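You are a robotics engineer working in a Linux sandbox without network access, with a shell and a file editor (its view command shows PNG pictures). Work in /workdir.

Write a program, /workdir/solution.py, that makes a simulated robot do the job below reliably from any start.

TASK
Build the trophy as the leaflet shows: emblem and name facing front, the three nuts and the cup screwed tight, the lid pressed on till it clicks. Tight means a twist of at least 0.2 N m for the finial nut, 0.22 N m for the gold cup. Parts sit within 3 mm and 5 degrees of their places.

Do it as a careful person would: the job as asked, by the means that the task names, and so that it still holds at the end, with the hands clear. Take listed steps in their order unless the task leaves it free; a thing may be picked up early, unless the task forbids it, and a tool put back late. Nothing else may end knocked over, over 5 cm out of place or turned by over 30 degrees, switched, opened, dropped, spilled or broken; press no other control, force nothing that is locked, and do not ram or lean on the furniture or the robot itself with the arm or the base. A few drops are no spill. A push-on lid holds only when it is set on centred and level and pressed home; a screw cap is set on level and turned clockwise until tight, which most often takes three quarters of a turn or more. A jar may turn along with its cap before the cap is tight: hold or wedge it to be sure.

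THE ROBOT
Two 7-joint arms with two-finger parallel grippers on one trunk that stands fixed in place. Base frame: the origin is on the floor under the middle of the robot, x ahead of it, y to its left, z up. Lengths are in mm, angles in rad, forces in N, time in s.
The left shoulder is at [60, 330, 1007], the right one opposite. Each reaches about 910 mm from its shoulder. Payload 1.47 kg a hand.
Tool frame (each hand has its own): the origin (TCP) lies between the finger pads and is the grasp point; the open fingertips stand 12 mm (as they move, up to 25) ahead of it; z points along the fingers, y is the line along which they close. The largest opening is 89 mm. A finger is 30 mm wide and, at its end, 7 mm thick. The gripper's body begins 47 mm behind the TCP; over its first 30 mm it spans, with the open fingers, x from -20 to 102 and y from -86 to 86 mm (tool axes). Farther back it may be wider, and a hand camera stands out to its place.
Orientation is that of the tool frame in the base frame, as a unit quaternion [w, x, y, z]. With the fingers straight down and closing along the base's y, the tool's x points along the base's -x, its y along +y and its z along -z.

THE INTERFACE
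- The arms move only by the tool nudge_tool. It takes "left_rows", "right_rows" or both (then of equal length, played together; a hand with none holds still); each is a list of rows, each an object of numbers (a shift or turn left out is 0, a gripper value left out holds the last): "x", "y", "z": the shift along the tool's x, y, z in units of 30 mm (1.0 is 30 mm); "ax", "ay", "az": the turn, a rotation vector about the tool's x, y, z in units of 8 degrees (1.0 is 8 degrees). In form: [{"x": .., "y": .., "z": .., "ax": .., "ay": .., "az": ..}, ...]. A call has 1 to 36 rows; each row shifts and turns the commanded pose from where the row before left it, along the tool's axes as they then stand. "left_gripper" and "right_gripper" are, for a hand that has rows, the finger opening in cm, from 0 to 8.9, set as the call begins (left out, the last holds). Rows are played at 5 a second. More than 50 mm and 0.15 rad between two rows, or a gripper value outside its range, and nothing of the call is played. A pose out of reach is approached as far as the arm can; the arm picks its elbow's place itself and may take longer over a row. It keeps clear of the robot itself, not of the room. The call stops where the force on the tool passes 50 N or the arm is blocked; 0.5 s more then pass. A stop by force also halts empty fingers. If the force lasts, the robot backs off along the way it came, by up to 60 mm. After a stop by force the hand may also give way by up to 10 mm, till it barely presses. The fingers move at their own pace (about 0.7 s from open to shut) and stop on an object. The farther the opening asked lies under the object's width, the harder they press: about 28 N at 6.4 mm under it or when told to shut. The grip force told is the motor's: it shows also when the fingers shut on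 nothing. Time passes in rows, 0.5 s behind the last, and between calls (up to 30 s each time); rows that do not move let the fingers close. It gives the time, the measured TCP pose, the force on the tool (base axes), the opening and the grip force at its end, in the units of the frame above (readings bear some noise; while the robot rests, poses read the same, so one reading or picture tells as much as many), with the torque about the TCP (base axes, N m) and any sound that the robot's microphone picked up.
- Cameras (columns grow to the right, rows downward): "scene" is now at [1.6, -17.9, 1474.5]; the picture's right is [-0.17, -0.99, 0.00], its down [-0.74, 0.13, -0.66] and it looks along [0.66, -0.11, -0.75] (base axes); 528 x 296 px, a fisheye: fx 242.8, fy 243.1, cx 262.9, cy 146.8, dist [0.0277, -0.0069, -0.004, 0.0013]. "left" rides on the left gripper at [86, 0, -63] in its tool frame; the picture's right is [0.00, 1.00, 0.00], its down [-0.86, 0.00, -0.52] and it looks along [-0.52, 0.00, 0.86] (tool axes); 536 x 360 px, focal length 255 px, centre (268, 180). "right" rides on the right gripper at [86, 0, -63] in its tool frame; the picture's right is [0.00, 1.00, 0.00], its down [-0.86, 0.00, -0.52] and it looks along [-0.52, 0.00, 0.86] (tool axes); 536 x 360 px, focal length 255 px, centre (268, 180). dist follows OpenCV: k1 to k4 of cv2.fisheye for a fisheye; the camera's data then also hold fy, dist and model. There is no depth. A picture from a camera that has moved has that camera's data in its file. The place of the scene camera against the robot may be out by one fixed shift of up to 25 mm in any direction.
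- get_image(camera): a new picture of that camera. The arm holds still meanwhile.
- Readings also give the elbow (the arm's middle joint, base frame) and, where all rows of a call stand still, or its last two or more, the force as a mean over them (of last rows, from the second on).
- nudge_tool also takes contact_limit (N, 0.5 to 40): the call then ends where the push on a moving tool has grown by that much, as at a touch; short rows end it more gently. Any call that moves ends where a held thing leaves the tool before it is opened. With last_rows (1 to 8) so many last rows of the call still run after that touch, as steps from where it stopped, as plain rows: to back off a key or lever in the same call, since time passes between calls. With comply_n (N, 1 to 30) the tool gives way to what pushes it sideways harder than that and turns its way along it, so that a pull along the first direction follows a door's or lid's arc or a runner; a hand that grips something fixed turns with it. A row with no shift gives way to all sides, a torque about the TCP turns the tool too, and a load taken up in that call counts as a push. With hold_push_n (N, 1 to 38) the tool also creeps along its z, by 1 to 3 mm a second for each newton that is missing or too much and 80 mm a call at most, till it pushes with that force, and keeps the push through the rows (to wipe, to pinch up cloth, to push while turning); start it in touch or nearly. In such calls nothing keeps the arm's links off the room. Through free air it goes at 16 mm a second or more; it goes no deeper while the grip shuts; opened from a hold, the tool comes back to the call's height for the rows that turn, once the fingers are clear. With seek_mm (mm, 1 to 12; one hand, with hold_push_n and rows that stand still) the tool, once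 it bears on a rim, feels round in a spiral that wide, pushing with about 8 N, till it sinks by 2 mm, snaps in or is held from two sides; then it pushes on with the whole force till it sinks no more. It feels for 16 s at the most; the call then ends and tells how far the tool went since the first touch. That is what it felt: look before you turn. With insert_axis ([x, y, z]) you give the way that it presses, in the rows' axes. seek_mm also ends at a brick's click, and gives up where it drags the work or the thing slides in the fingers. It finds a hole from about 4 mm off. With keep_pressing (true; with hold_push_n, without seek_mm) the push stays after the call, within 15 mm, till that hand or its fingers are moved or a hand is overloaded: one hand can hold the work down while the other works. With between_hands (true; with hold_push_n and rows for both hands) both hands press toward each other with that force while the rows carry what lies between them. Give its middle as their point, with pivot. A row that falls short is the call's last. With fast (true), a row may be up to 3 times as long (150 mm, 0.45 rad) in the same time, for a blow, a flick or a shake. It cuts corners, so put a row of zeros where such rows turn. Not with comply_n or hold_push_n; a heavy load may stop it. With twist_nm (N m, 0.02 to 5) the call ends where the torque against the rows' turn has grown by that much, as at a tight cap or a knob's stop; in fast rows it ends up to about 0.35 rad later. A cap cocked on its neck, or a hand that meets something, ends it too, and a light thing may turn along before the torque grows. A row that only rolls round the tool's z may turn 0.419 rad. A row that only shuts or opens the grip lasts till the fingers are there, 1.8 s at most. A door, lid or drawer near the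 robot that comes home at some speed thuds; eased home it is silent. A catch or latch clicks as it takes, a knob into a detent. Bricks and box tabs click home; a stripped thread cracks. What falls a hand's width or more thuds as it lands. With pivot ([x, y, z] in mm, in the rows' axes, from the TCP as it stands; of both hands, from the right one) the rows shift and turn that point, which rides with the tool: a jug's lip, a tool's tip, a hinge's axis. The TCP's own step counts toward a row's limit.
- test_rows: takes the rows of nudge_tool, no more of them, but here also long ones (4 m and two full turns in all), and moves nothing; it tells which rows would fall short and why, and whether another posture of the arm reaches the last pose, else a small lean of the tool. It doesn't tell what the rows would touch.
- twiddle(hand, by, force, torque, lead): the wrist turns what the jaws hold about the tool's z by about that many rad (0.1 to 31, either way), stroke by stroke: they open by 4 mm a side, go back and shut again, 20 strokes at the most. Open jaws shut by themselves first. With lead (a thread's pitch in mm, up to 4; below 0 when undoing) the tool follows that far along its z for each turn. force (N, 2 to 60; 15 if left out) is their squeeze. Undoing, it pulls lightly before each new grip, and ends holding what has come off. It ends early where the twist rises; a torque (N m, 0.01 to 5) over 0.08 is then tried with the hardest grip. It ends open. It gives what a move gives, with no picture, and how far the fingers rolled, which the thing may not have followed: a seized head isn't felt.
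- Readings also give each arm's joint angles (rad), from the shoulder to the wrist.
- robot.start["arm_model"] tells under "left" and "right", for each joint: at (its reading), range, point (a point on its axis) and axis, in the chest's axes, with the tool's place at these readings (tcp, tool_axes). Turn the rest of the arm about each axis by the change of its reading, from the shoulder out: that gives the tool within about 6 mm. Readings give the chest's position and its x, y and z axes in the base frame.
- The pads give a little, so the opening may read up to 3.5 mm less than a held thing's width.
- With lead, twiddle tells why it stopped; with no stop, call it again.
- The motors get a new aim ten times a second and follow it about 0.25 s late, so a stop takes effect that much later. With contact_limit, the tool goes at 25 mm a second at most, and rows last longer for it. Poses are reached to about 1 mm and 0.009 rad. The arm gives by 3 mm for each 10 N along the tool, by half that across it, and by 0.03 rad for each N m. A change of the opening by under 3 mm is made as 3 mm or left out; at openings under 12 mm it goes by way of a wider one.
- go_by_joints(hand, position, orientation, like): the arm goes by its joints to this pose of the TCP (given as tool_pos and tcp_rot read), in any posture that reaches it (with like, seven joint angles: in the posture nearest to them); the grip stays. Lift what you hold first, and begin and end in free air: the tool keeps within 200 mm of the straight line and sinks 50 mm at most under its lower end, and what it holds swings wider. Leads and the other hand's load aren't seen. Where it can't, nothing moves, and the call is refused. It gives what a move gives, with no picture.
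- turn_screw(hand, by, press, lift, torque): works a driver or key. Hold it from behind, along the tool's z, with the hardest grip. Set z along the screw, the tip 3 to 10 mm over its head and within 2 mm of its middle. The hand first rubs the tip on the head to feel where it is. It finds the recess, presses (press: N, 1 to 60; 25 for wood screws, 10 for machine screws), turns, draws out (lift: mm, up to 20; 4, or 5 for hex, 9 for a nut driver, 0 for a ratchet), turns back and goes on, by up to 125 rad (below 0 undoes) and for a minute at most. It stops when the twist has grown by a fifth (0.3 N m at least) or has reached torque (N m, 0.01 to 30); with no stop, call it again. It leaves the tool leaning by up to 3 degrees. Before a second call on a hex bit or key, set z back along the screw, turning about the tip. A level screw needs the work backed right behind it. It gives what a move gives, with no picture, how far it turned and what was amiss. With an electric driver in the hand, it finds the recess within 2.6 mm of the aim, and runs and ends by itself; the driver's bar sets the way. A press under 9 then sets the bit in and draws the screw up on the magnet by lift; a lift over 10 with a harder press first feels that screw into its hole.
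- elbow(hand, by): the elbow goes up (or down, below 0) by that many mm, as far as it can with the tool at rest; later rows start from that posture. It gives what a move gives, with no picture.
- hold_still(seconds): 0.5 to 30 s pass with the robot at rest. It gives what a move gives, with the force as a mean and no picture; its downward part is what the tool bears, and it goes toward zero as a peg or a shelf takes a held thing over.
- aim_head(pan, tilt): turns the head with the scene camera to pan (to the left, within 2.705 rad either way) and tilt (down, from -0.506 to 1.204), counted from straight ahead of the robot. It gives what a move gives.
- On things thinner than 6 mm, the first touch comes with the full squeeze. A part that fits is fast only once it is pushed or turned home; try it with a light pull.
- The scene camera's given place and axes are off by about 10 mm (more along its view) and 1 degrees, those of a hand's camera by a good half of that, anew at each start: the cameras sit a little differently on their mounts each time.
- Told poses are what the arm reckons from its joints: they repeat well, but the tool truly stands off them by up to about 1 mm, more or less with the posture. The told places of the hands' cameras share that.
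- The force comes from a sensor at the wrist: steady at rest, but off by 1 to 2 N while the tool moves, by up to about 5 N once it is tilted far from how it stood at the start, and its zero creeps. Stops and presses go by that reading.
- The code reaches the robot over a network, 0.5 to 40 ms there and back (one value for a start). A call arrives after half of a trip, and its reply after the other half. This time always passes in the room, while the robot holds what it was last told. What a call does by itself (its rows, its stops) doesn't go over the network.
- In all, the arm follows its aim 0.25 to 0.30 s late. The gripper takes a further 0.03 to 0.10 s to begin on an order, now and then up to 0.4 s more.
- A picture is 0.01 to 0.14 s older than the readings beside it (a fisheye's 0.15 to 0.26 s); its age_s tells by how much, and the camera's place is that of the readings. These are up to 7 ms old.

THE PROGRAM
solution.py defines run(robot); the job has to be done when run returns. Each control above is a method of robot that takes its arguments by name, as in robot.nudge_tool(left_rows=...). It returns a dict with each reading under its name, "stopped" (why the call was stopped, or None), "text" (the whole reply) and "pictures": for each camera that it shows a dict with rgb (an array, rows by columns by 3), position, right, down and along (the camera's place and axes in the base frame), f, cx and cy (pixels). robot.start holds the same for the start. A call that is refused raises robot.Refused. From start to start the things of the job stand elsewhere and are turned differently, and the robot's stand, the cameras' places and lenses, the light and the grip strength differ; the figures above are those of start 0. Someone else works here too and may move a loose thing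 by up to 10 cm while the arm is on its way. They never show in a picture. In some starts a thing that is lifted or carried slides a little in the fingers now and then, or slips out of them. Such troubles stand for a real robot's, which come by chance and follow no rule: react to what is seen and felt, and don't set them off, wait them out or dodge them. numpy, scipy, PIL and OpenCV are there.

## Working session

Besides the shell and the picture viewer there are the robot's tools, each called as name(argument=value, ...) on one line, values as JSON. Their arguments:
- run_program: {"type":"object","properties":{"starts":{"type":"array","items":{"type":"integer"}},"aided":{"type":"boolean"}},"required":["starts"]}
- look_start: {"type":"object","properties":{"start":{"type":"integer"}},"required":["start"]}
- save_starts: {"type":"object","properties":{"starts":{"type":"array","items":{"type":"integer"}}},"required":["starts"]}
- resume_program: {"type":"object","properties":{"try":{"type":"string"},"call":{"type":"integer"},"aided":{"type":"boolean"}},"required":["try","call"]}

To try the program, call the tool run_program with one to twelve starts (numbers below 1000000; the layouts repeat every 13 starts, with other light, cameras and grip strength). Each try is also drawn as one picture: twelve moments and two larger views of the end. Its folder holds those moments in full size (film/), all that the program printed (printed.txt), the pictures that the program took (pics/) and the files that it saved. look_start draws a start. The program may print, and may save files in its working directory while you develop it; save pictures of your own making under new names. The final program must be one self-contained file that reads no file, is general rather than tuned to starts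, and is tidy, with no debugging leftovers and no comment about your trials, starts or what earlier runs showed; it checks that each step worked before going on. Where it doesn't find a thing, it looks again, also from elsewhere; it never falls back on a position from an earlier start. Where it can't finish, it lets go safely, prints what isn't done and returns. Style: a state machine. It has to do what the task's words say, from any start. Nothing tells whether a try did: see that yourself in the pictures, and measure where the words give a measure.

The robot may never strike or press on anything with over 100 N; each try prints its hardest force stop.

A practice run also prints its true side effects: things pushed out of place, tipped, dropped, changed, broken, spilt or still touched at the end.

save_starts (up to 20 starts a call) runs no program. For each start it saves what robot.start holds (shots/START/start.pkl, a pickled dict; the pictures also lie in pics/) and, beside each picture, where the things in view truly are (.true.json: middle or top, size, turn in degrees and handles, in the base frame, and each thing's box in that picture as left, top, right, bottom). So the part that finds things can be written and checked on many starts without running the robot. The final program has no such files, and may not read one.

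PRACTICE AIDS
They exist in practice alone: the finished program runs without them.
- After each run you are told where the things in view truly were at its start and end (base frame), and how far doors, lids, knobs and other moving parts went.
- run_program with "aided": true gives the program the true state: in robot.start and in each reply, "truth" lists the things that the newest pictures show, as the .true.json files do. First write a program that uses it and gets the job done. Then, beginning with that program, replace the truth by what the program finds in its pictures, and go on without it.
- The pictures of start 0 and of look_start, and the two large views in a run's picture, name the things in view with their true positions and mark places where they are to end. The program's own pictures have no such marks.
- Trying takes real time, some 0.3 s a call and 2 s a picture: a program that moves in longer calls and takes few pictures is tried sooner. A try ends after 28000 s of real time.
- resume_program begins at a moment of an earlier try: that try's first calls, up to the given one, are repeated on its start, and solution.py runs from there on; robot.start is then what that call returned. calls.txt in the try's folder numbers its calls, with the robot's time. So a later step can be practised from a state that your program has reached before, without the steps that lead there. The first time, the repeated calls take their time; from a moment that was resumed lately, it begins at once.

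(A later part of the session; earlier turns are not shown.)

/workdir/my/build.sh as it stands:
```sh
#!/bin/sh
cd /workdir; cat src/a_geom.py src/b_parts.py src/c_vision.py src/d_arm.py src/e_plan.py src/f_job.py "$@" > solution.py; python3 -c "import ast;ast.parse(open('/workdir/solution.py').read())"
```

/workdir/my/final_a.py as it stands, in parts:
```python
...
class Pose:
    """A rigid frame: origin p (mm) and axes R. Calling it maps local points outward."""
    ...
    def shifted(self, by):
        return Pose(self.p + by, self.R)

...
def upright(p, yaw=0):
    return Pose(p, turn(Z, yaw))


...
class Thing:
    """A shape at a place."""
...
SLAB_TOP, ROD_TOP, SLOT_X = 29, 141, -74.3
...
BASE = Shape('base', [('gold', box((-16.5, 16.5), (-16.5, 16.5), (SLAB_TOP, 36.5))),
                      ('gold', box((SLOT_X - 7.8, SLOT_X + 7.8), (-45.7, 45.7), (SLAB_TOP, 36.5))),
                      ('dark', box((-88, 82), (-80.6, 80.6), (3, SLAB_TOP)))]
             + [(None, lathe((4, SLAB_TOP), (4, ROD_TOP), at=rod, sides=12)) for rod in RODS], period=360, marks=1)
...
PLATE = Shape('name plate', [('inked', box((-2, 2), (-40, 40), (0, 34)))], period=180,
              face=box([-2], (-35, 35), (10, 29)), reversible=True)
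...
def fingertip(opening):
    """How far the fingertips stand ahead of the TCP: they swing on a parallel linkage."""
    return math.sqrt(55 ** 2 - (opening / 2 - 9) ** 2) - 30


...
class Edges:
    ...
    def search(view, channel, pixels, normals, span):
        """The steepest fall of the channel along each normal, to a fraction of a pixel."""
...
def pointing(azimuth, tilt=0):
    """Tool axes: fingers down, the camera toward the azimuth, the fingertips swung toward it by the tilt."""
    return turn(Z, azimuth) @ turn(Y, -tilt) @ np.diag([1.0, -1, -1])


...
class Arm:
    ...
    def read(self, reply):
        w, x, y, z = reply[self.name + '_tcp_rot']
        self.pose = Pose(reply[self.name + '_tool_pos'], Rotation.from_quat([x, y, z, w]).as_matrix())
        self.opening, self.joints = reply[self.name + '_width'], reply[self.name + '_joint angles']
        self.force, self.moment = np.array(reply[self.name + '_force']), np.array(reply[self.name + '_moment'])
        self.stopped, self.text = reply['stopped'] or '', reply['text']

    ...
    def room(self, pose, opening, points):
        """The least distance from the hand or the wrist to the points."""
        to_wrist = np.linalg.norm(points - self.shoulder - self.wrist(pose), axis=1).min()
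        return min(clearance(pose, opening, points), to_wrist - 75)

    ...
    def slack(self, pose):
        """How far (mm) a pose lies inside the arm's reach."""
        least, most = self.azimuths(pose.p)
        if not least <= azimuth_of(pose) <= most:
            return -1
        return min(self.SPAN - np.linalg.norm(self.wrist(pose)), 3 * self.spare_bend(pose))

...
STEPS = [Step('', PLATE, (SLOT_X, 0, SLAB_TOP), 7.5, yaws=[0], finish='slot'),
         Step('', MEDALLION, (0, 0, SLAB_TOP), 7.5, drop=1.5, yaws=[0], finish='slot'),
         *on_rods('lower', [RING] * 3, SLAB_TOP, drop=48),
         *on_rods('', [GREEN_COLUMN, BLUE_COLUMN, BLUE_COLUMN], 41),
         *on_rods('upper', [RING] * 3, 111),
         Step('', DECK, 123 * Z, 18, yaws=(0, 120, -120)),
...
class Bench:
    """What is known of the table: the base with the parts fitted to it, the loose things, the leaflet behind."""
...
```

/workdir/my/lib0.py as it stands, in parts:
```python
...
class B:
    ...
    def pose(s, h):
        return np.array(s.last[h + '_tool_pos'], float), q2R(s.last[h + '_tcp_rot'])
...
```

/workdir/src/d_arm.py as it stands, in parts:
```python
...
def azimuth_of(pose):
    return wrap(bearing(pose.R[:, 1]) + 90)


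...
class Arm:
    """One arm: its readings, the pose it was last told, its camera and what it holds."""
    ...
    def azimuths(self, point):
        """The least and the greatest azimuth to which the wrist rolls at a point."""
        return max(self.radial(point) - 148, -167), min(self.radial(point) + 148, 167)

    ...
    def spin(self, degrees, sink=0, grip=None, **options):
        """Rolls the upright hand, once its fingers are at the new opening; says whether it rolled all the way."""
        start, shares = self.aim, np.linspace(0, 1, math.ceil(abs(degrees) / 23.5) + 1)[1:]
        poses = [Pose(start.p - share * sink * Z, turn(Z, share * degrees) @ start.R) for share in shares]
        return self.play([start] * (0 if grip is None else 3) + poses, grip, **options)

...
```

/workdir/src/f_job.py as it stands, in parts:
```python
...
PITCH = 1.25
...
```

resume_program(try="031_start108", call=484, aided=true)

```text
start 108: the program ran to its end; ended at 989 s after 7 calls; force stops 1, the hardest at 50 N; side effects: none; picture: runs/035_start108/film.png
truly, at the start (base frame, mm): gold ring middle [629.0, 107.0, 746.0], turned -119.0 degrees; gold ring middle [686.0, 92.0, 746.0], turned -92.0 degrees; blue column middle [622.0, 36.0, 775.0], turned -80.0 degrees; gold ring middle [588.0, 180.0, 746.0], turned -81.0 degrees; gold ring middle [710.0, 180.0, 746.0], turned -83.0 degrees; blue column middle [742.0, 107.0, 775.0], turned -104.0 degrees; gold ring middle [582.0, 265.0, 746.0], turned -91.0 degrees; gold ring middle [744.0, 294.0, 746.0], turned -121.0 degrees; green column middle [761.0, 201.0, 775.0], turned -77.0 degrees; name plate middle [652.0, 353.0, 763.0], turned -89.0 degrees; trophy deck middle [741.0, -231.0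, 774.0], turned -98.0 degrees; cup stem middle [610.0, -336.0, 753.0], turned -75.0 degrees; green collar middle [630.0, -454.0, 745.0], turned -88.0 degrees; finial nut middle [589.0, -143.0, 753.0], turned -79.0 degrees; finial nut middle [608.0, -204.0, 753.0], turned -107.0 degrees; finial nut middle [609.0, -286.0, 753.0], turned -109.0 degrees
truly, at the end (base frame, mm): gold ring middle [689.0, -51.0, 775.0], turned -141.0 degrees; gold ring middle [602.0, -1.0, 775.0], turned -9.0 degrees; blue column middle [602.0, -1.0, 816.0], turned 70.0 degrees; gold ring middle [603.0, -102.0, 775.0], turned -120.0 degrees; gold ring middle [690.0, -50.0, 857.0], turned -99.0 degrees; blue column middle [603.0, -102.0, 816.0], turned -135.0 degrees; gold ring middle [603.0, -102.0, 857.0], turned -135.0 degrees; gold ring middle [602.0, -1.0, 857.0], turned -150.0 degrees; green column middle [689.0, -50.0, 816.0], turned -74.0 degrees; name plate middle [561.0, -51.0, 786.0], turned -89.0 degrees; trophy deck middle [632.0, -51.0, 897.0], turned -90.0 degrees; cup stem middle [610.0, -336.0, 753.0], turned -75.0 degrees; finial nut middle [682.0, -360.0, 753.0], turned -109.0 degrees; finial nut middle [608.0, -204.0, 753.0], turned -107.0 degrees; finial nut middle [689.0, -51.0, 886.0], turned -137.0 degrees; gold cup middle [913.0, -280.0, 773.0], turned -110.0 degrees
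946.0 [689.1, -50.4, 902.6] [-0.9, -0.8, 0.7] [-0.13, -0.09, -0.08] stopped in row 13 (right hand): the torque grew by the amount asked; the commanded pose is now the measured one head pan, tilt: [0.187, 0.517]
stops so far: 1, the hardest at 50 N
stopped in row 13 (right hand): the torque grew by the amount asked; the commanded pose is now the measured one
{'name': 'name plate', 'centre': [561.0, -51.0, 786.0], 'size': [80.0, 4.0, 34.0], 'yaw': -89.0, 'tilt': 11, 'foot_top_z': [769.0, 803.0]}
{'name': 'trophy deck', 'centre': [632.0, -51.0, 897.0], 'size': [160.0, 160.0, 68.0], 'yaw': -89.0, 'tilt': 0, 'foot_top_z': [863.0, 931.0]}
961.2 [689.1, -49.9, 902.4] [-0.8, 0.4, 1.3] [-0.09, -0.12, 0.0] None head pan, tilt: [0.187, 0.517]
stops so far: 1, the hardest at 50 N
fingers rolled: 0.908
strokes: 2
{'name': 'name plate', 'centre': [561.0, -51.0, 786.0], 'size': [80.0, 4.0, 34.0], 'yaw': -89.0, 'tilt': 11, 'foot_top_z': [769.0, 803.0]}
{'name': 'trophy deck', 'centre': [632.0, -51.0, 897.0], 'size': [160.0, 160.0, 68.0], 'yaw': -89.0, 'tilt': 0, 'foot_top_z': [863.0, 931.0]}
968.6 [689.1, -50.2, 902.3] [-0.9, 0.5, 0.8] [-0.09, -0.13, -0.01] None head pan, tilt: [0.187, 0.517]
stops so far: 1, the hardest at 50 N
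fingers rolled: 0.908
strokes: 1
{'name': 'name plate', 'centre': [561.0, -51.0, 786.0], 'size': [80.0, 4.0, 34.0], 'yaw': -89.0, 'tilt': 11, 'foot_top_z': [769.0, 803.0]}
{'name': 'trophy deck', 'centre': [632.0, -51.0, 897.0], 'size': [160.0, 160.0, 68.0], 'yaw': -90.0, 'tilt': 0, 'foot_top_z': [863.0, 931.0]}
989.4 [689.2, -50.4, 902.1] [-1.0, 0.7, 0.8] [-0.13, -0.15, 0.0] the twist at the wrist rose to the torque asked for head pan, tilt: [0.187, 0.517]
stops so far: 1, the hardest at 50 N
fingers rolled: 0.541
strokes: 2
stopped: the twist at the wrist rose to the torque asked for
{'name': 'name plate', 'centre': [561.0, -51.0, 786.0], 'size': [80.0, 4.0, 34.0], 'yaw': -89.0, 'tilt': 11, 'foot_top_z': [769.0, 803.0]}
{'name': 'trophy deck', 'centre': [632.0, -51.0, 897.0], 'size': [160.0, 160.0, 68.0], 'yaw': -90.0, 'tilt': 0, 'foot_top_z': [863.0, 931.0]}
```

```bash
cd /workdir; cat > my/probe.py <<'E'

def run(robot):
    def tell(r):
        for o in r['truth']:
            if any(k in o['name'] for k in ('plate', 'base', 'medal', 'emblem', 'deck')) or 'nut' in o['name'] and o['centre'][2]>800: print(o)
    def say(a):
        print(a.pose.p, azimuth_of(a.pose), a.force, a.moment, a.opening, a.text[a.text.find('head pan'):])
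    a = Arm(robot, 'right')
    say(a)
    tell(robot.get_image(camera='scene'))
    stroke = min(azimuth_of(a.aim) - a.azimuths(a.aim.p)[0], 280)
    a.spin(-stroke, stroke / 360 * PITCH); say(a)
    tell(robot.get_image(camera='scene'))
E
my/build.sh my/probe.py; grep -l "force on the tool passed\|passed 50\|stopped by force" runs/0[23]*/log.txt | head -20; grep -h -o "stopped[^;]*" runs/030*/log.txt | sed 's/[0-9]\+/N/g' | sort | uniq -c
```

```text
runs/024_start28/log.txt
runs/029_start14/log.txt
runs/029_start25/log.txt
runs/029_start32/log.txt
     38 stopped in row N (left hand): it sank and bears again, or is held from two sides
      3 stopped in row N (left hand): the held thing left the tool
      1 stopped in row N (right hand): it sank and bears again, or is held from two sides
      6 stopped in row N (right hand): the held thing left the tool
     44 stopped in row N (right hand): the torque grew by the amount asked
     32 stopped: the twist at the wrist rose to the torque asked for
```

resume_program(try="031_start108", call=465, aided=true)

```text
start 108: the program ran to its end; ended at 879 s after 3 calls; force stops 0; side effects: cup nut2 is still touched; picture: runs/036_start108/film.png
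truly, at the start (base frame, mm): gold ring middle [629.0, 107.0, 746.0], turned -119.0 degrees; gold ring middle [686.0, 92.0, 746.0], turned -92.0 degrees; blue column middle [622.0, 36.0, 775.0], turned -80.0 degrees; gold ring middle [588.0, 180.0, 746.0], turned -81.0 degrees; gold ring middle [710.0, 180.0, 746.0], turned -83.0 degrees; blue column middle [742.0, 107.0, 775.0], turned -104.0 degrees; gold ring middle [582.0, 265.0, 746.0], turned -91.0 degrees; gold ring middle [744.0, 294.0, 746.0], turned -121.0 degrees; green column middle [761.0, 201.0, 775.0], turned -77.0 degrees; name plate middle [652.0, 353.0, 763.0], turned -89.0 degrees; trophy deck middle [741.0, -231.0, 774.0], turned -98.0 degrees; cup stem middle [610.0, -336.0, 753.0], turned -75.0 degrees; green collar middle [630.0, -454.0, 745.0], turned -88.0 degrees; finial nut middle [589.0, -143.0, 753.0], turned -79.0 degrees; finial nut middle [608.0, -204.0, 753.0], turned -107.0 degrees; finial nut middle [609.0, -286.0, 753.0], turned -109.0 degrees
truly, at the end (base frame, mm): gold ring middle [690.0, -51.0, 775.0], turned -141.0 degrees; gold ring middle [603.0, -1.0, 775.0], turned -9.0 degrees; blue column middle [603.0, -1.0, 816.0], turned 71.0 degrees; gold ring middle [604.0, -102.0, 775.0], turned -120.0 degrees; gold ring middle [690.0, -51.0, 857.0], turned -98.0 degrees; blue column middle [603.0, -103.0, 816.0], turned -135.0 degrees; gold ring middle [603.0, -103.0, 857.0], turned -135.0 degrees; gold ring middle [602.0, -2.0, 857.0], turned -150.0 degrees; green column middle [690.0, -51.0, 816.0], turned -74.0 degrees; name plate middle [561.0, -52.0, 786.0], turned -89.0 degrees; trophy deck middle [631.0, -52.0, 897.0], turned -90.0 degrees; cup stem middle [610.0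, -336.0, 753.0], turned -75.0 degrees; finial nut middle [682.0, -360.0, 753.0], turned -109.0 degrees; finial nut middle [608.0, -204.0, 753.0], turned -107.0 degrees; finial nut middle [690.0, -51.0, 893.0], turned 25.0 degrees; gold cup middle [913.0, -280.0, 773.0], turned -110.0 degrees
[691.6 -49.2 911.5] 160.41572673612723 [-0.7  0.1  2.9] [-0.03 -0.08  0.  ] 25.6 head pan, tilt: [0.187, 0.517]
{'name': 'name plate', 'centre': [559.0, -51.0, 786.0], 'size': [80.0, 4.0, 34.0], 'yaw': -90.0, 'tilt': 0, 'foot_top_z': [769.0, 803.0]}
{'name': 'trophy deck', 'centre': [632.0, -52.0, 897.0], 'size': [160.0, 160.0, 68.0], 'yaw': -90.0, 'tilt': 0, 'foot_top_z': [863.0, 931.0]}
{'name': 'finial nut', 'centre': [694.0, -50.0, 895.0], 'size': [26.0, 26.0, 26.0], 'yaw': -56.0, 'tilt': 0, 'foot_top_z': [881.0, 908.0]}
[689.  -52.6 908.8] -119.58936206830413 [-10.2  -6.8   4. ] [-0.21  0.05  0.03] 25.6 head pan, tilt: [0.187, 0.517]
{'name': 'name plate', 'centre': [561.0, -52.0, 786.0], 'size': [80.0, 4.0, 34.0], 'yaw': -89.0, 'tilt': 11, 'foot_top_z': [769.0, 803.0]}
{'name': 'trophy deck', 'centre': [631.0, -52.0, 897.0], 'size': [160.0, 160.0, 68.0], 'yaw': -90.0, 'tilt': 0, 'foot_top_z': [863.0, 931.0]}
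{'name': 'finial nut', 'centre': [690.0, -51.0, 893.0], 'size': [26.0, 26.0, 26.0], 'yaw': 25.0, 'tilt': 0, 'foot_top_z': [880.0, 906.0]}
```

```bash
cd /workdir; cp my/final_a.py solution.py; for r in 024_start28 029_start14 029_start25 029_start32; do grep -n -B3 "force on the tool passed\|passed 50\|stopped by force" runs/$r/log.txt | cut -c1-170 | tail -4; done; python3 - <<'E'
import glob,re
for f in sorted(glob.glob('runs/0[23][089]_*/log.txt')):
    L=open(f).read().split('\n'); out=[]
    for i,l in enumerate(L):
        if l.startswith('== start_thread'):
            j=i+1
            while not L[j].startswith(('==','!!')): j+=1
            k=j
            F=[max(abs(float(x)) for x in re.search(r'F \[(.*?)\]',m).group(1).split(',')[:2]) for m in L[i+1:j] if ' F [' in m]
            out.append('%d/%.0f'%(j-i-1,max(F,default=0)))
    print(f.split('/')[1],*out)
E
ls runs/030_start41 | wc -l; ls runs/030_start41 | head -5; du -sh runs
```

```text
78-60 nu r rows=5 conta=6 > [671.7, -25.8, 794.3] F [-0.3, -0.2, -0.4] Mz 0.01 w 32.0 t 133.6 
79-61 nu r rows=1 gripp=0.5 > [671.9, -25.8, 794.5] F [0.1, 0.0, 0.0] Mz 0.16 w 13.3 t 134.8 
80-62 nu r rows=20 > [602.0, -51.2, 798.4] F [0.9, -0.1, -0.5] Mz -0.03 w 13.3 t 138.6 stopped in row 15 (right hand): the held thing left the tool
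81:63 nu r rows=1 > [571.1, -59.2, 800.9] F [-3.8, 1.5, 2.1] Mz -0.03 w 6.0 t 139.7 stopped in row 1 (right hand): the force on the tool passed its limit at 50 N (the rea
764-560 nu r rows=1 > [635.9, -54.4, 1030.3] F [-2.5, -4.2, 29.8] Mz 0.04 w 14.8 t 1165.1 
765-561 nu r rows=1 > [635.4, -55.6, 1029.8] F [-0.8, -3.6, 33.3] Mz 0.02 w 15.1 t 1165.9 
766-562 nu r rows=1 > [635.3, -55.6, 1029.8] F [0.5, -3.0, 38.1] Mz 0.08 w 15.1 t 1166.6 
767:563 nu r rows=1 > [635.2, -55.3, 1025.9] F [-2.3, -1.1, 1.9] Mz 0.0 w 14.5 t 1167.5 heard: snap stops so far: 1, the hardest at 62 N stopped in row 1 (right hand): th
800-608 picture right
801-    examine [ 665. -136.  799.] ['cup'] -> None [('gold ring', [670.0, -134.0, 822.0], 158.0, 91)]
802:609 nu r rows=8 gripp=8.9 > [647.3, -242.9, 911.7] F [-0.8, 3.7, -0.1] Mz -0.02 w 88.0 t 1197.0 stops so far: 1, the hardest at 55 N stopped in row 7 (right hand): th
803:!! TROUBLE the right arm did not get where it was sent: stopped in row 7 (right hand): the force on the tool passed its limit at 55 N (the readings are from after the
585-434 nu r rows=3 > [604.6, -3.8, 922.5] F [-0.4, 1.1, -0.7] Mz 0.01 w 25.6 t 876.1 
586-435 nu r rows=1 > [604.2, -3.6, 916.2] F [-0.6, 0.5, -0.7] Mz 0.01 w 25.6 t 877.1 
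587-== start_thread [14]  
588:436 nu r rows=17 conta=4 > [602.7, -4.3, 909.4] F [-0.2, 2.1, -3.2] Mz 0.01 w 25.6 t 879.2 stops so far: 1, the hardest at 50 N stopped in row 8 (right hand): the for
020_start0
028_start1
028_start2
028_start5
029_start14 5/4 5/4 5/4 5/5
029_start17 5/4 5/3 5/4 5/5
029_start18 5/5 5/5 5/4 5/4
029_start20 5/2 5/5 5/3 5/1
029_start23 5/4 5/3
029_start25 5/4 5/5 5/5 5/5
029_start28 5/2 5/3 5/2 14/9
029_start29 5/3 5/3 5/4 5/2
029_start32 5/3 5/6 5/6 5/6
029_start34 19/5 5/5 5/4 5/3
029_start35 5/2 5/4 5/2 5/3
029_start37 5/2 5/3 5/5 5/3
030_start39 5/1 5/3 5/4 5/3
030_start40
030_start41 5/4 5/4 5/4 13/8
030_start42 5/3 5/3 5/5 5/5
030_start43 5/4 5/5 5/5 5/2
030_start44 5/2 5/4 5/3 5/4
030_start45 5/2 5/5 5/4 5/2
030_start46 5/4 5/3 5/3 5/2
030_start47 5/2 5/2 5/5 5/4
030_start48 5/4 5/3 5/2 5/2
030_start49 5/4 5/5 5/3 12/10
030_start51 5/1 5/4
176
calls.txt
film.png
log.txt
p0004_left.pkl
p0006_left.pkl
4.0G	runs
```

```bash
cd /workdir; python3 - <<'E'
import glob,re
for f in sorted(glob.glob('runs/0[23][089]_*/log.txt')):
    L=open(f).read().split('\n'); out=[]
    for i,l in enumerate(L):
        if l.startswith('== start_thread'):
            j=i+1
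            while not L[j].startswith(('==','!!')): j+=1
            if j-i-1>5 and ('34' in f or '49' in f or '41' in f):
                k=i
                while not L[k].startswith('== fetch'): k-=1
                print(f); print('\n'.join(m[:150] for m in L[k:j+3]))
E
```

```text
runs/029_start34/log.txt
== fetch [12] right nut [ 650.9 -315.6  753. ] lean 0 top>0 yaw 0 | w 25.7 az 0 tilt 0 -> rear nut 
354 nu r rows=12 gripp=4.37 > [650.7, -315.2, 823.6] F [0.2, 0.3, 0.0] Mz -0.02 w 44.1 t 618.5 
355 picture right
    shows nut 0.90/69 at [ 650.9 -315.4  753. ] yaw 0.0 lean 0.0 moved [-0.   0.2  0. ] [([651.0, -315.0, 753.0], -123.0, 0)]
356 nu r rows=2 > [651.3, -315.5, 807.7] F [0.2, 0.3, 0.0] Mz -0.01 w 44.1 t 619.5 
357 nu r rows=8 conta=5 > [650.8, -315.0, 767.7] F [0.1, 0.4, 0.1] Mz -0.01 w 44.1 t 621.7 
358 nu r rows=1 gripp=1.77 > [650.9, -315.0, 768.0] F [0.1, 0.3, 0.2] Mz -0.01 w 26.0 t 623.4 
359 nu r rows=3 > [650.9, -315.5, 808.2] F [0.0, 0.4, -0.3] Mz 0.0 w 26.0 t 624.5 
== offer [12]  
360 nu r rows=27 > [693.7, -52.6, 922.0] F [0.4, 0.2, -0.5] Mz -0.01 w 26.0 t 631.3 
361 nu r rows=1 > [693.4, -52.5, 915.4] F [0.2, 0.5, -0.6] Mz -0.01 w 26.0 t 632.1 
== start_thread [12]  
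362 nu r rows=17 conta=4 > [693.8, -53.0, 908.6] F [0.2, 0.6, -0.2] Mz 0.0 w 25.6 t 634.4 TOUCH9
363 nu r rows=1 > [693.8, -53.0, 908.6] F [0.3, 0.5, 1.8] Mz 0.0 w 25.6 t 635.2 
364 nu r rows=12 > [692.4, -53.2, 907.0] F [-5.1, -1.7, 2.9] Mz 0.02 w 25.6 t 638.2 
365 nu r rows=1 > [692.4, -53.2, 907.0] F [-3.0, -1.0, -2.7] Mz 0.01 w 25.6 t 639.0 
366 nu r rows=1 > [692.4, -53.1, 907.0] F [-2.6, -0.7, -4.9] Mz 0.01 w 25.6 t 639.8 
367 nu r rows=12 > [694.4, -52.0, 914.1] F [-0.1, 0.6, -1.1] Mz -0.01 w 25.6 t 642.8 
368 nu r rows=1 > [696.4, -52.9, 916.5] F [0.1, 0.4, -1.0] Mz 0.0 w 25.6 t 643.6 
369 nu r rows=17 conta=4 > [696.2, -53.2, 910.0] F [0.1, 0.3, 0.3] Mz -0.02 w 25.6 t 646.4 TOUCH11
370 nu r rows=1 > [696.3, -53.2, 910.0] F [0.3, 0.5, 2.0] Mz -0.01 w 25.6 t 647.1 
371 nu r rows=12 > [695.9, -53.7, 909.8] F [0.1, -0.4, 3.6] Mz 0.01 w 25.6 t 650.1 
372 nu r rows=1 > [696.3, -52.4, 912.6] F [0.1, 0.7, -0.4] Mz -0.03 w 25.6 t 650.8 
373 nu r rows=1 > [696.2, -52.7, 914.8] F [0.2, 0.6, -0.4] Mz -0.02 w 25.6 t 651.6 
374 nu r rows=12 > [696.6, -52.4, 915.2] F [0.3, 0.2, -0.6] Mz 0.0 w 25.6 t 654.5 
375 nu r rows=1 > [691.6, -52.7, 917.0] F [0.3, 0.4, -0.4] Mz -0.01 w 25.6 t 655.3 
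376 nu r rows=17 conta=4 > [692.0, -52.3, 908.9] F [1.9, 1.1, 0.2] Mz -0.01 w 25.6 t 657.6 TOUCH9
377 nu r rows=1 > [692.0, -52.3, 908.9] F [0.1, 0.3, 2.3] Mz -0.01 w 25.6 t 658.4 
378 nu r rows=12 > [692.0, -53.4, 907.6] F [1.6, -1.5, 2.5] Mz 0.02 w 25.6 t 661.4 
379 nu r rows=1 > [692.0, -53.4, 907.6] F [3.9, -0.5, -3.3] Mz 0.0 w 25.6 t 662.1 
380 nu r rows=1 > [692.0, -53.4, 907.6] F [2.4, -1.2, 1.3] Mz 0.0 w 25.6 t 662.9 
== wind [12]  
381 nu r rows=16 gripp=3.37 > [691.6, -52.5, 907.6] F [0.5, 0.2, -0.2] Mz 0.0 w 33.6 t 667.0 
382 nu r rows=16 twist=0.13 gripp=0.57 > [692.0, -53.5, 906.6] F [0.6, -1.7, -0.1] Mz 0.02 w 25.6 t 671.4 
runs/030_start41/log.txt
== fetch [17] right cup [ 741.9 -331.2  773. ] lean 0 top>168 yaw 40 | w 60.8 az 100 tilt 0 -> cup 
492 nu r rows=2 gripp=7.88 > [742.0, -331.6, 860.6] F [0.8, -0.1, 0.2] Mz 0.0 w 78.4 t 1059.5 
493 picture right
    shows cup 0.75/211 at [ 741.6 -330.   773. ] yaw 40.1 lean 0.1 moved [-0.3  1.2  0. ] [([742.0, -332.0, 773.0], -50.0, 0)]
494 nu r rows=2 > [741.2, -330.0, 845.6] F [0.9, -0.1, 0.1] Mz -0.01 w 78.4 t 1060.7 
495 nu r rows=8 conta=5 > [741.2, -330.0, 805.1] F [0.8, -0.1, 0.1] Mz -0.01 w 78.4 t 1062.8 
496 nu r rows=1 gripp=5.28 > [741.4, -329.9, 805.4] F [1.1, -0.1, 0.2] Mz -0.01 w 60.8 t 1064.6 
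497 nu r rows=3 > [741.3, -329.8, 846.3] F [0.7, -0.2, -1.1] Mz -0.02 w 60.8 t 1065.9 
== offer [17]  
498 nu r rows=16 > [636.8, -54.0, 1009.6] F [0.8, 0.2, -1.2] Mz -0.02 w 60.8 t 1070.2 
499 picture right
    check_hold cup 0.61/191 at [636.8 -55.4 975.6] yaw 34.0 lean 0.4 moved [ 0.1 -1.4 -1.7] [([637.0, -55.0, 977.0], -56.0, 0)]
500 nu r rows=1 > [636.5, -54.1, 1004.4] F [0.7, 0.0, -1.0] Mz -0.02 w 60.8 t 1071.1 
== start_thread [17]  
501 nu r rows=17 conta=4 > [636.0, -53.2, 993.9] F [0.4, 0.1, -0.4] Mz 0.03 w 60.8 t 1074.0 TOUCH11
502 nu r rows=1 > [636.1, -53.2, 993.9] F [-1.8, 0.9, 1.2] Mz -0.01 w 60.8 t 1074.7 
503 nu r rows=10 > [635.3, -55.1, 993.0] F [-4.3, -2.6, 2.9] Mz 0.04 w 60.8 t 1077.3 
504 nu r rows=1 > [635.3, -55.1, 993.0] F [-2.4, -1.8, -3.5] Mz 0.04 w 60.8 t 1078.1 
505 nu r rows=1 > [635.4, -55.0, 993.0] F [-2.0, -1.4, -5.9] Mz 0.03 w 60.8 t 1078.9 
506 nu r rows=10 > [639.6, -54.7, 1006.5] F [1.8, -0.3, 2.2] Mz -0.01 w 60.8 t 1081.5 
507 nu r rows=1 > [639.1, -53.7, 1003.9] F [0.9, 0.0, -1.1] Mz -0.01 w 60.8 t 1082.2 
508 nu r rows=1 > [638.9, -54.5, 1004.5] F [0.7, 0.0, -1.0] Mz -0.02 w 60.8 t 1083.0 
509 nu r rows=17 conta=4 > [638.6, -54.2, 996.8] F [1.0, 0.2, 0.4] Mz -0.01 w 60.8 t 1085.9 TOUCH12
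510 nu r rows=1 > [638.5, -54.2, 996.8] F [0.7, -0.1, 2.1] Mz -0.01 w 60.8 t 1086.7 
511 nu r rows=10 > [635.7, -55.0, 993.4] F [-7.7, -3.7, 1.3] Mz 0.04 w 60.8 t 1089.3 
512 nu r rows=1 > [636.2, -54.9, 993.6] F [-5.1, -2.0, -5.6] Mz 0.04 w 60.8 t 1090.1 
513 nu r rows=1 > [636.2, -54.9, 993.6] F [-6.8, -2.3, -0.7] Mz -0.05 w 60.8 t 1091.0 
== wind [17]  
514 nu r rows=12 gripp=7.78 > [638.5, -53.2, 1016.8] F [1.1, 0.3, 0.0] Mz -0.02 w 78.0 t 1095.1 
515 nu r rows=4 conta=5 > [638.5, -53.8, 996.5] F [1.0, 0.1, 0.5] Mz -0.01 w 78.0 t 1096.5 
runs/030_start49/log.txt
== fetch [17] right cup [ 711.1 -509.2  773. ] lean 0 top>0 yaw 20 | w 60.8 az -40 tilt 0 -> cup 
520 nu r rows=19 gripp=7.88 > [710.8, -508.7, 860.8] F [-0.1, 0.2, 0.2] Mz 0.03 w 78.5 t 1067.0 
521 picture right
    shows cup 0.84/213 at [ 711.6 -510.2  773. ] yaw 20.1 lean 0.0 moved [ 0.5 -1.   0. ] [([711.0, -509.0, 773.0], -70.0, 0)]
522 nu r rows=2 > [711.8, -510.1, 846.4] F [-0.3, 0.1, 0.2] Mz 0.04 w 78.5 t 1068.0 
523 nu r rows=9 conta=5 > [711.5, -510.7, 806.0] F [-0.3, -0.3, -0.3] Mz 0.03 w 78.5 t 1070.4 
524 nu r rows=1 gripp=5.28 > [711.6, -510.5, 806.0] F [-0.5, -0.2, -0.1] Mz 0.04 w 60.8 t 1072.0 
525 nu r rows=3 > [711.5, -510.2, 845.7] F [-0.5, 0.1, -1.4] Mz 0.04 w 60.8 t 1073.2 
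== offer [17]  
526 nu r rows=20 > [637.1, -53.8, 1011.4] F [0.1, 0.0, -1.3] Mz 0.04 w 60.8 t 1078.2 
527 picture right
    check_hold cup 0.57/194 at [636.3 -54.9 977.8] yaw 117.7 lean 0.5 moved [-0.7 -1.2 -0.6] 
528 nu r rows=1 > [636.9, -53.6, 1005.2] F [-0.4, 0.1, -0.9] Mz 0.04 w 60.8 t 1079.0 
== start_thread [17]  
529 nu r rows=17 conta=4 > [636.7, -53.0, 994.2] F [-0.4, 0.1, -0.3] Mz 0.04 w 60.8 t 1082.0 TOUCH12
530 nu r rows=1 > [636.7, -53.0, 994.2] F [0.6, 2.1, 1.2] Mz 0.01 w 60.8 t 1082.8 
531 nu r rows=8 > [635.4, -54.9, 993.6] F [-5.4, -1.8, 3.2] Mz 0.08 w 60.8 t 1084.9 
532 nu r rows=1 > [635.4, -54.8, 993.6] F [-3.0, -0.9, -3.1] Mz 0.05 w 60.8 t 1085.7 
533 nu r rows=1 > [635.4, -54.8, 993.6] F [-2.6, -1.0, -6.7] Mz 0.02 w 60.8 t 1086.4 
534 nu r rows=8 > [636.5, -53.6, 998.9] F [-0.2, 0.3, -2.7] Mz 0.04 w 60.8 t 1088.7 
535 nu r rows=1 > [638.1, -53.7, 1004.8] F [-0.4, 0.1, -1.5] Mz 0.03 w 60.8 t 1089.5 
536 nu r rows=17 conta=4 > [636.6, -53.0, 995.0] F [-2.8, -0.5, 0.7] Mz 0.05 w 60.8 t 1092.3 TOUCH12
537 nu r rows=1 > [636.7, -53.1, 995.0] F [-5.4, -0.3, 1.9] Mz 0.01 w 60.8 t 1093.1 
538 nu r rows=8 > [636.1, -54.7, 994.4] F [-10.0, -3.8, 3.0] Mz 0.08 w 60.8 t 1095.2 
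539 nu r rows=1 > [635.9, -54.6, 994.4] F [-6.9, -2.5, -4.5] Mz 0.06 w 60.8 t 1096.0 
540 nu r rows=1 > [636.3, -54.6, 994.4] F [-9.3, -3.4, 1.2] Mz 0.06 w 60.8 t 1096.7 
== wind [17]  
541 nu r rows=12 gripp=7.78 > [638.7, -53.8, 1016.1] F [-0.4, 0.3, 0.0] Mz 0.03 w 78.0 t 1100.7 
542 nu r rows=4 conta=5 > [639.1, -54.0, 993.7] F [-0.2, -0.1, 0.1] Mz 0.04 w 78.0 t 1102.1 
```

```bash
cd /workdir; python3 - <<'E'
import glob,re
import numpy as np
out=[]
for f in sorted(glob.glob('runs/0[23][089]_*/log.txt')):
    L=open(f).read().split('\n')
    for i,l in enumerate(L):
        if l.startswith('== start_thread') and ' F [' in L[i+4]:
            z=lambda m: float(re.search(r'> \[(.*?)\]',m).group(1).split(',')[2]); F=lambda m: float(re.search(r'F \[(.*?)\]',m).group(1).split(',')[2])
            out.append((z(L[i+4])-z(L[i+3]),F(L[i+4])-F(L[i-1]),F(L[i+5])-F(L[i-1])))
o=np.array(out); print(len(o)); print(np.sort(o[:,0]).round(1)[-12:]); print(np.percentile(o[:,1],[0,10,50,90,100]),np.percentile(o[:,2],[0,10,50,90,100]))
E
cat > my/sq.py <<'E'
from final_a import *
b=Bench(); b.base=Thing(BASE,upright((635,-56,740))); b.fitted=list(STEPS)
pts=np.vstack([t.skin for t in b.trophy if t.shape is not PLATE])
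class R: start={'right_tcp_rot':[0,0,1,0],'right_tool_pos':[0,0,0],'right_width':89,'right_joint angles':[0]*7,'right_force':[0]*3,'right_moment':[0]*3,'stopped':None,'text':''}
a=Arm(R,'right')
for tilt in (45,55,65,75,85):
  for y,z in ((-30,45),(-33,45),(-35,45),(-33,50),(-36,50),(-38,45),(-40,45)):
    Rr=pointing(90,tilt)
    # lowest fingertip corner at y,z
    p=np.array([SLOT_X,y,z])-Rr@(-16,0,fingertip(4))
    t=b.base.pose@Pose(p,Rr)
    print(tilt,y,z,p.round(),'room %.1f'%min(a.room(t.shifted(-d*Y),22,pts) for d in range(0,90,5)),'slack %.0f %.0f'%(a.slack(t),a.slack(t.shifted(-85*Y))),'overlap at top %.1f'%(y+40+(63-z)/np.tan(np.radians(tilt))))
E
cd my; python3 sq.py
```

```text
88
[0.1 0.1 0.1 0.1 0.1 0.1 0.1 0.1 0.1 0.1 0.1 0.1]
[-8.7  -6.93 -5.2  -3.04 -2.1 ] [-5.8  -2.81 -0.4   1.5   2.3 ]
45 -30 45 [-74. -36.  74.] room -10.6 slack 25 46 overlap at top 28.0
45 -33 45 [-74. -39.  74.] room -8.5 slack 26 47 overlap at top 25.0
45 -35 45 [-74. -41.  74.] room -8.1 slack 26 48 overlap at top 23.0
45 -33 50 [-74. -39.  79.] room -9.8 slack 27 48 overlap at top 20.0
45 -36 50 [-74. -42.  79.] room -8.1 slack 28 49 overlap at top 17.0
45 -38 45 [-74. -44.  74.] room -6.2 slack 27 49 overlap at top 20.0
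45 -40 45 [-74. -46.  74.] room -5.5 slack 27 49 overlap at top 18.0
55 -30 45 [-74. -41.  72.] room -5.2 slack 12 39 overlap at top 22.6
55 -33 45 [-74. -44.  72.] room -4.9 slack 13 40 overlap at top 19.6
55 -35 45 [-74. -46.  72.] room -3.2 slack 14 40 overlap at top 17.6
55 -33 50 [-74. -44.  77.] room -4.2 slack 14 40 overlap at top 16.1
55 -36 50 [-74. -47.  77.] room -2.4 slack 15 41 overlap at top 13.1
55 -38 45 [-74. -49.  72.] room -2.3 slack 14 41 overlap at top 14.6
55 -40 45 [-74. -51.  72.] room -2.2 slack 15 42 overlap at top 12.6
65 -30 45 [-74. -45.  70.] room -2.2 slack 2 32 overlap at top 18.4
65 -33 45 [-74. -48.  70.] room -2.2 slack 3 33 overlap at top 15.4
65 -35 45 [-74. -50.  70.] room -1.9 slack 4 34 overlap at top 13.4
65 -33 50 [-74. -48.  75.] room -2.2 slack 4 34 overlap at top 13.1
65 -36 50 [-74. -51.  75.] room -1.2 slack 5 35 overlap at top 10.1
65 -38 45 [-74. -53.  70.] room -0.2 slack 5 35 overlap at top 10.4
65 -40 45 [-74. -55.  70.] room 0.9 slack 6 36 overlap at top 8.4
75 -30 45 [-74. -50.  67.] room -1.2 slack -5 27 overlap at top 14.8
75 -33 45 [-74. -53.  67.] room 0.9 slack -4 28 overlap at top 11.8
75 -35 45 [-74. -55.  67.] room 2.7 slack -3 29 overlap at top 9.8
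75 -33 50 [-74. -53.  72.] room 0.8 slack -3 29 overlap at top 10.5
75 -36 50 [-74. -56.  72.] room 3.0 slack -2 30 overlap at top 7.5
75 -38 45 [-74. -58.  67.] room 4.7 slack -2 30 overlap at top 6.8
75 -40 45 [-74. -60.  67.] room 6.4 slack -1 31 overlap at top 4.8
85 -30 45 [-74. -53.  63.] room 3.3 slack -11 22 overlap at top 11.6
85 -33 45 [-74. -56.  63.] room 5.8 slack -9 23 overlap at top 8.6
85 -35 45 [-74. -58.  63.] room 6.1 slack -9 24 overlap at top 6.6
85 -33 50 [-74. -56.  68.] room 5.9 slack -9 23 overlap at top 8.1
85 -36 50 [-74. -59.  68.] room 6.9 slack -8 24 overlap at top 5.1
85 -38 45 [-74. -61.  63.] room 6.2 slack -8 25 overlap at top 3.6
85 -40 45 [-74. -63.  63.] room 6.3 slack -7 26 overlap at top 1.6
```

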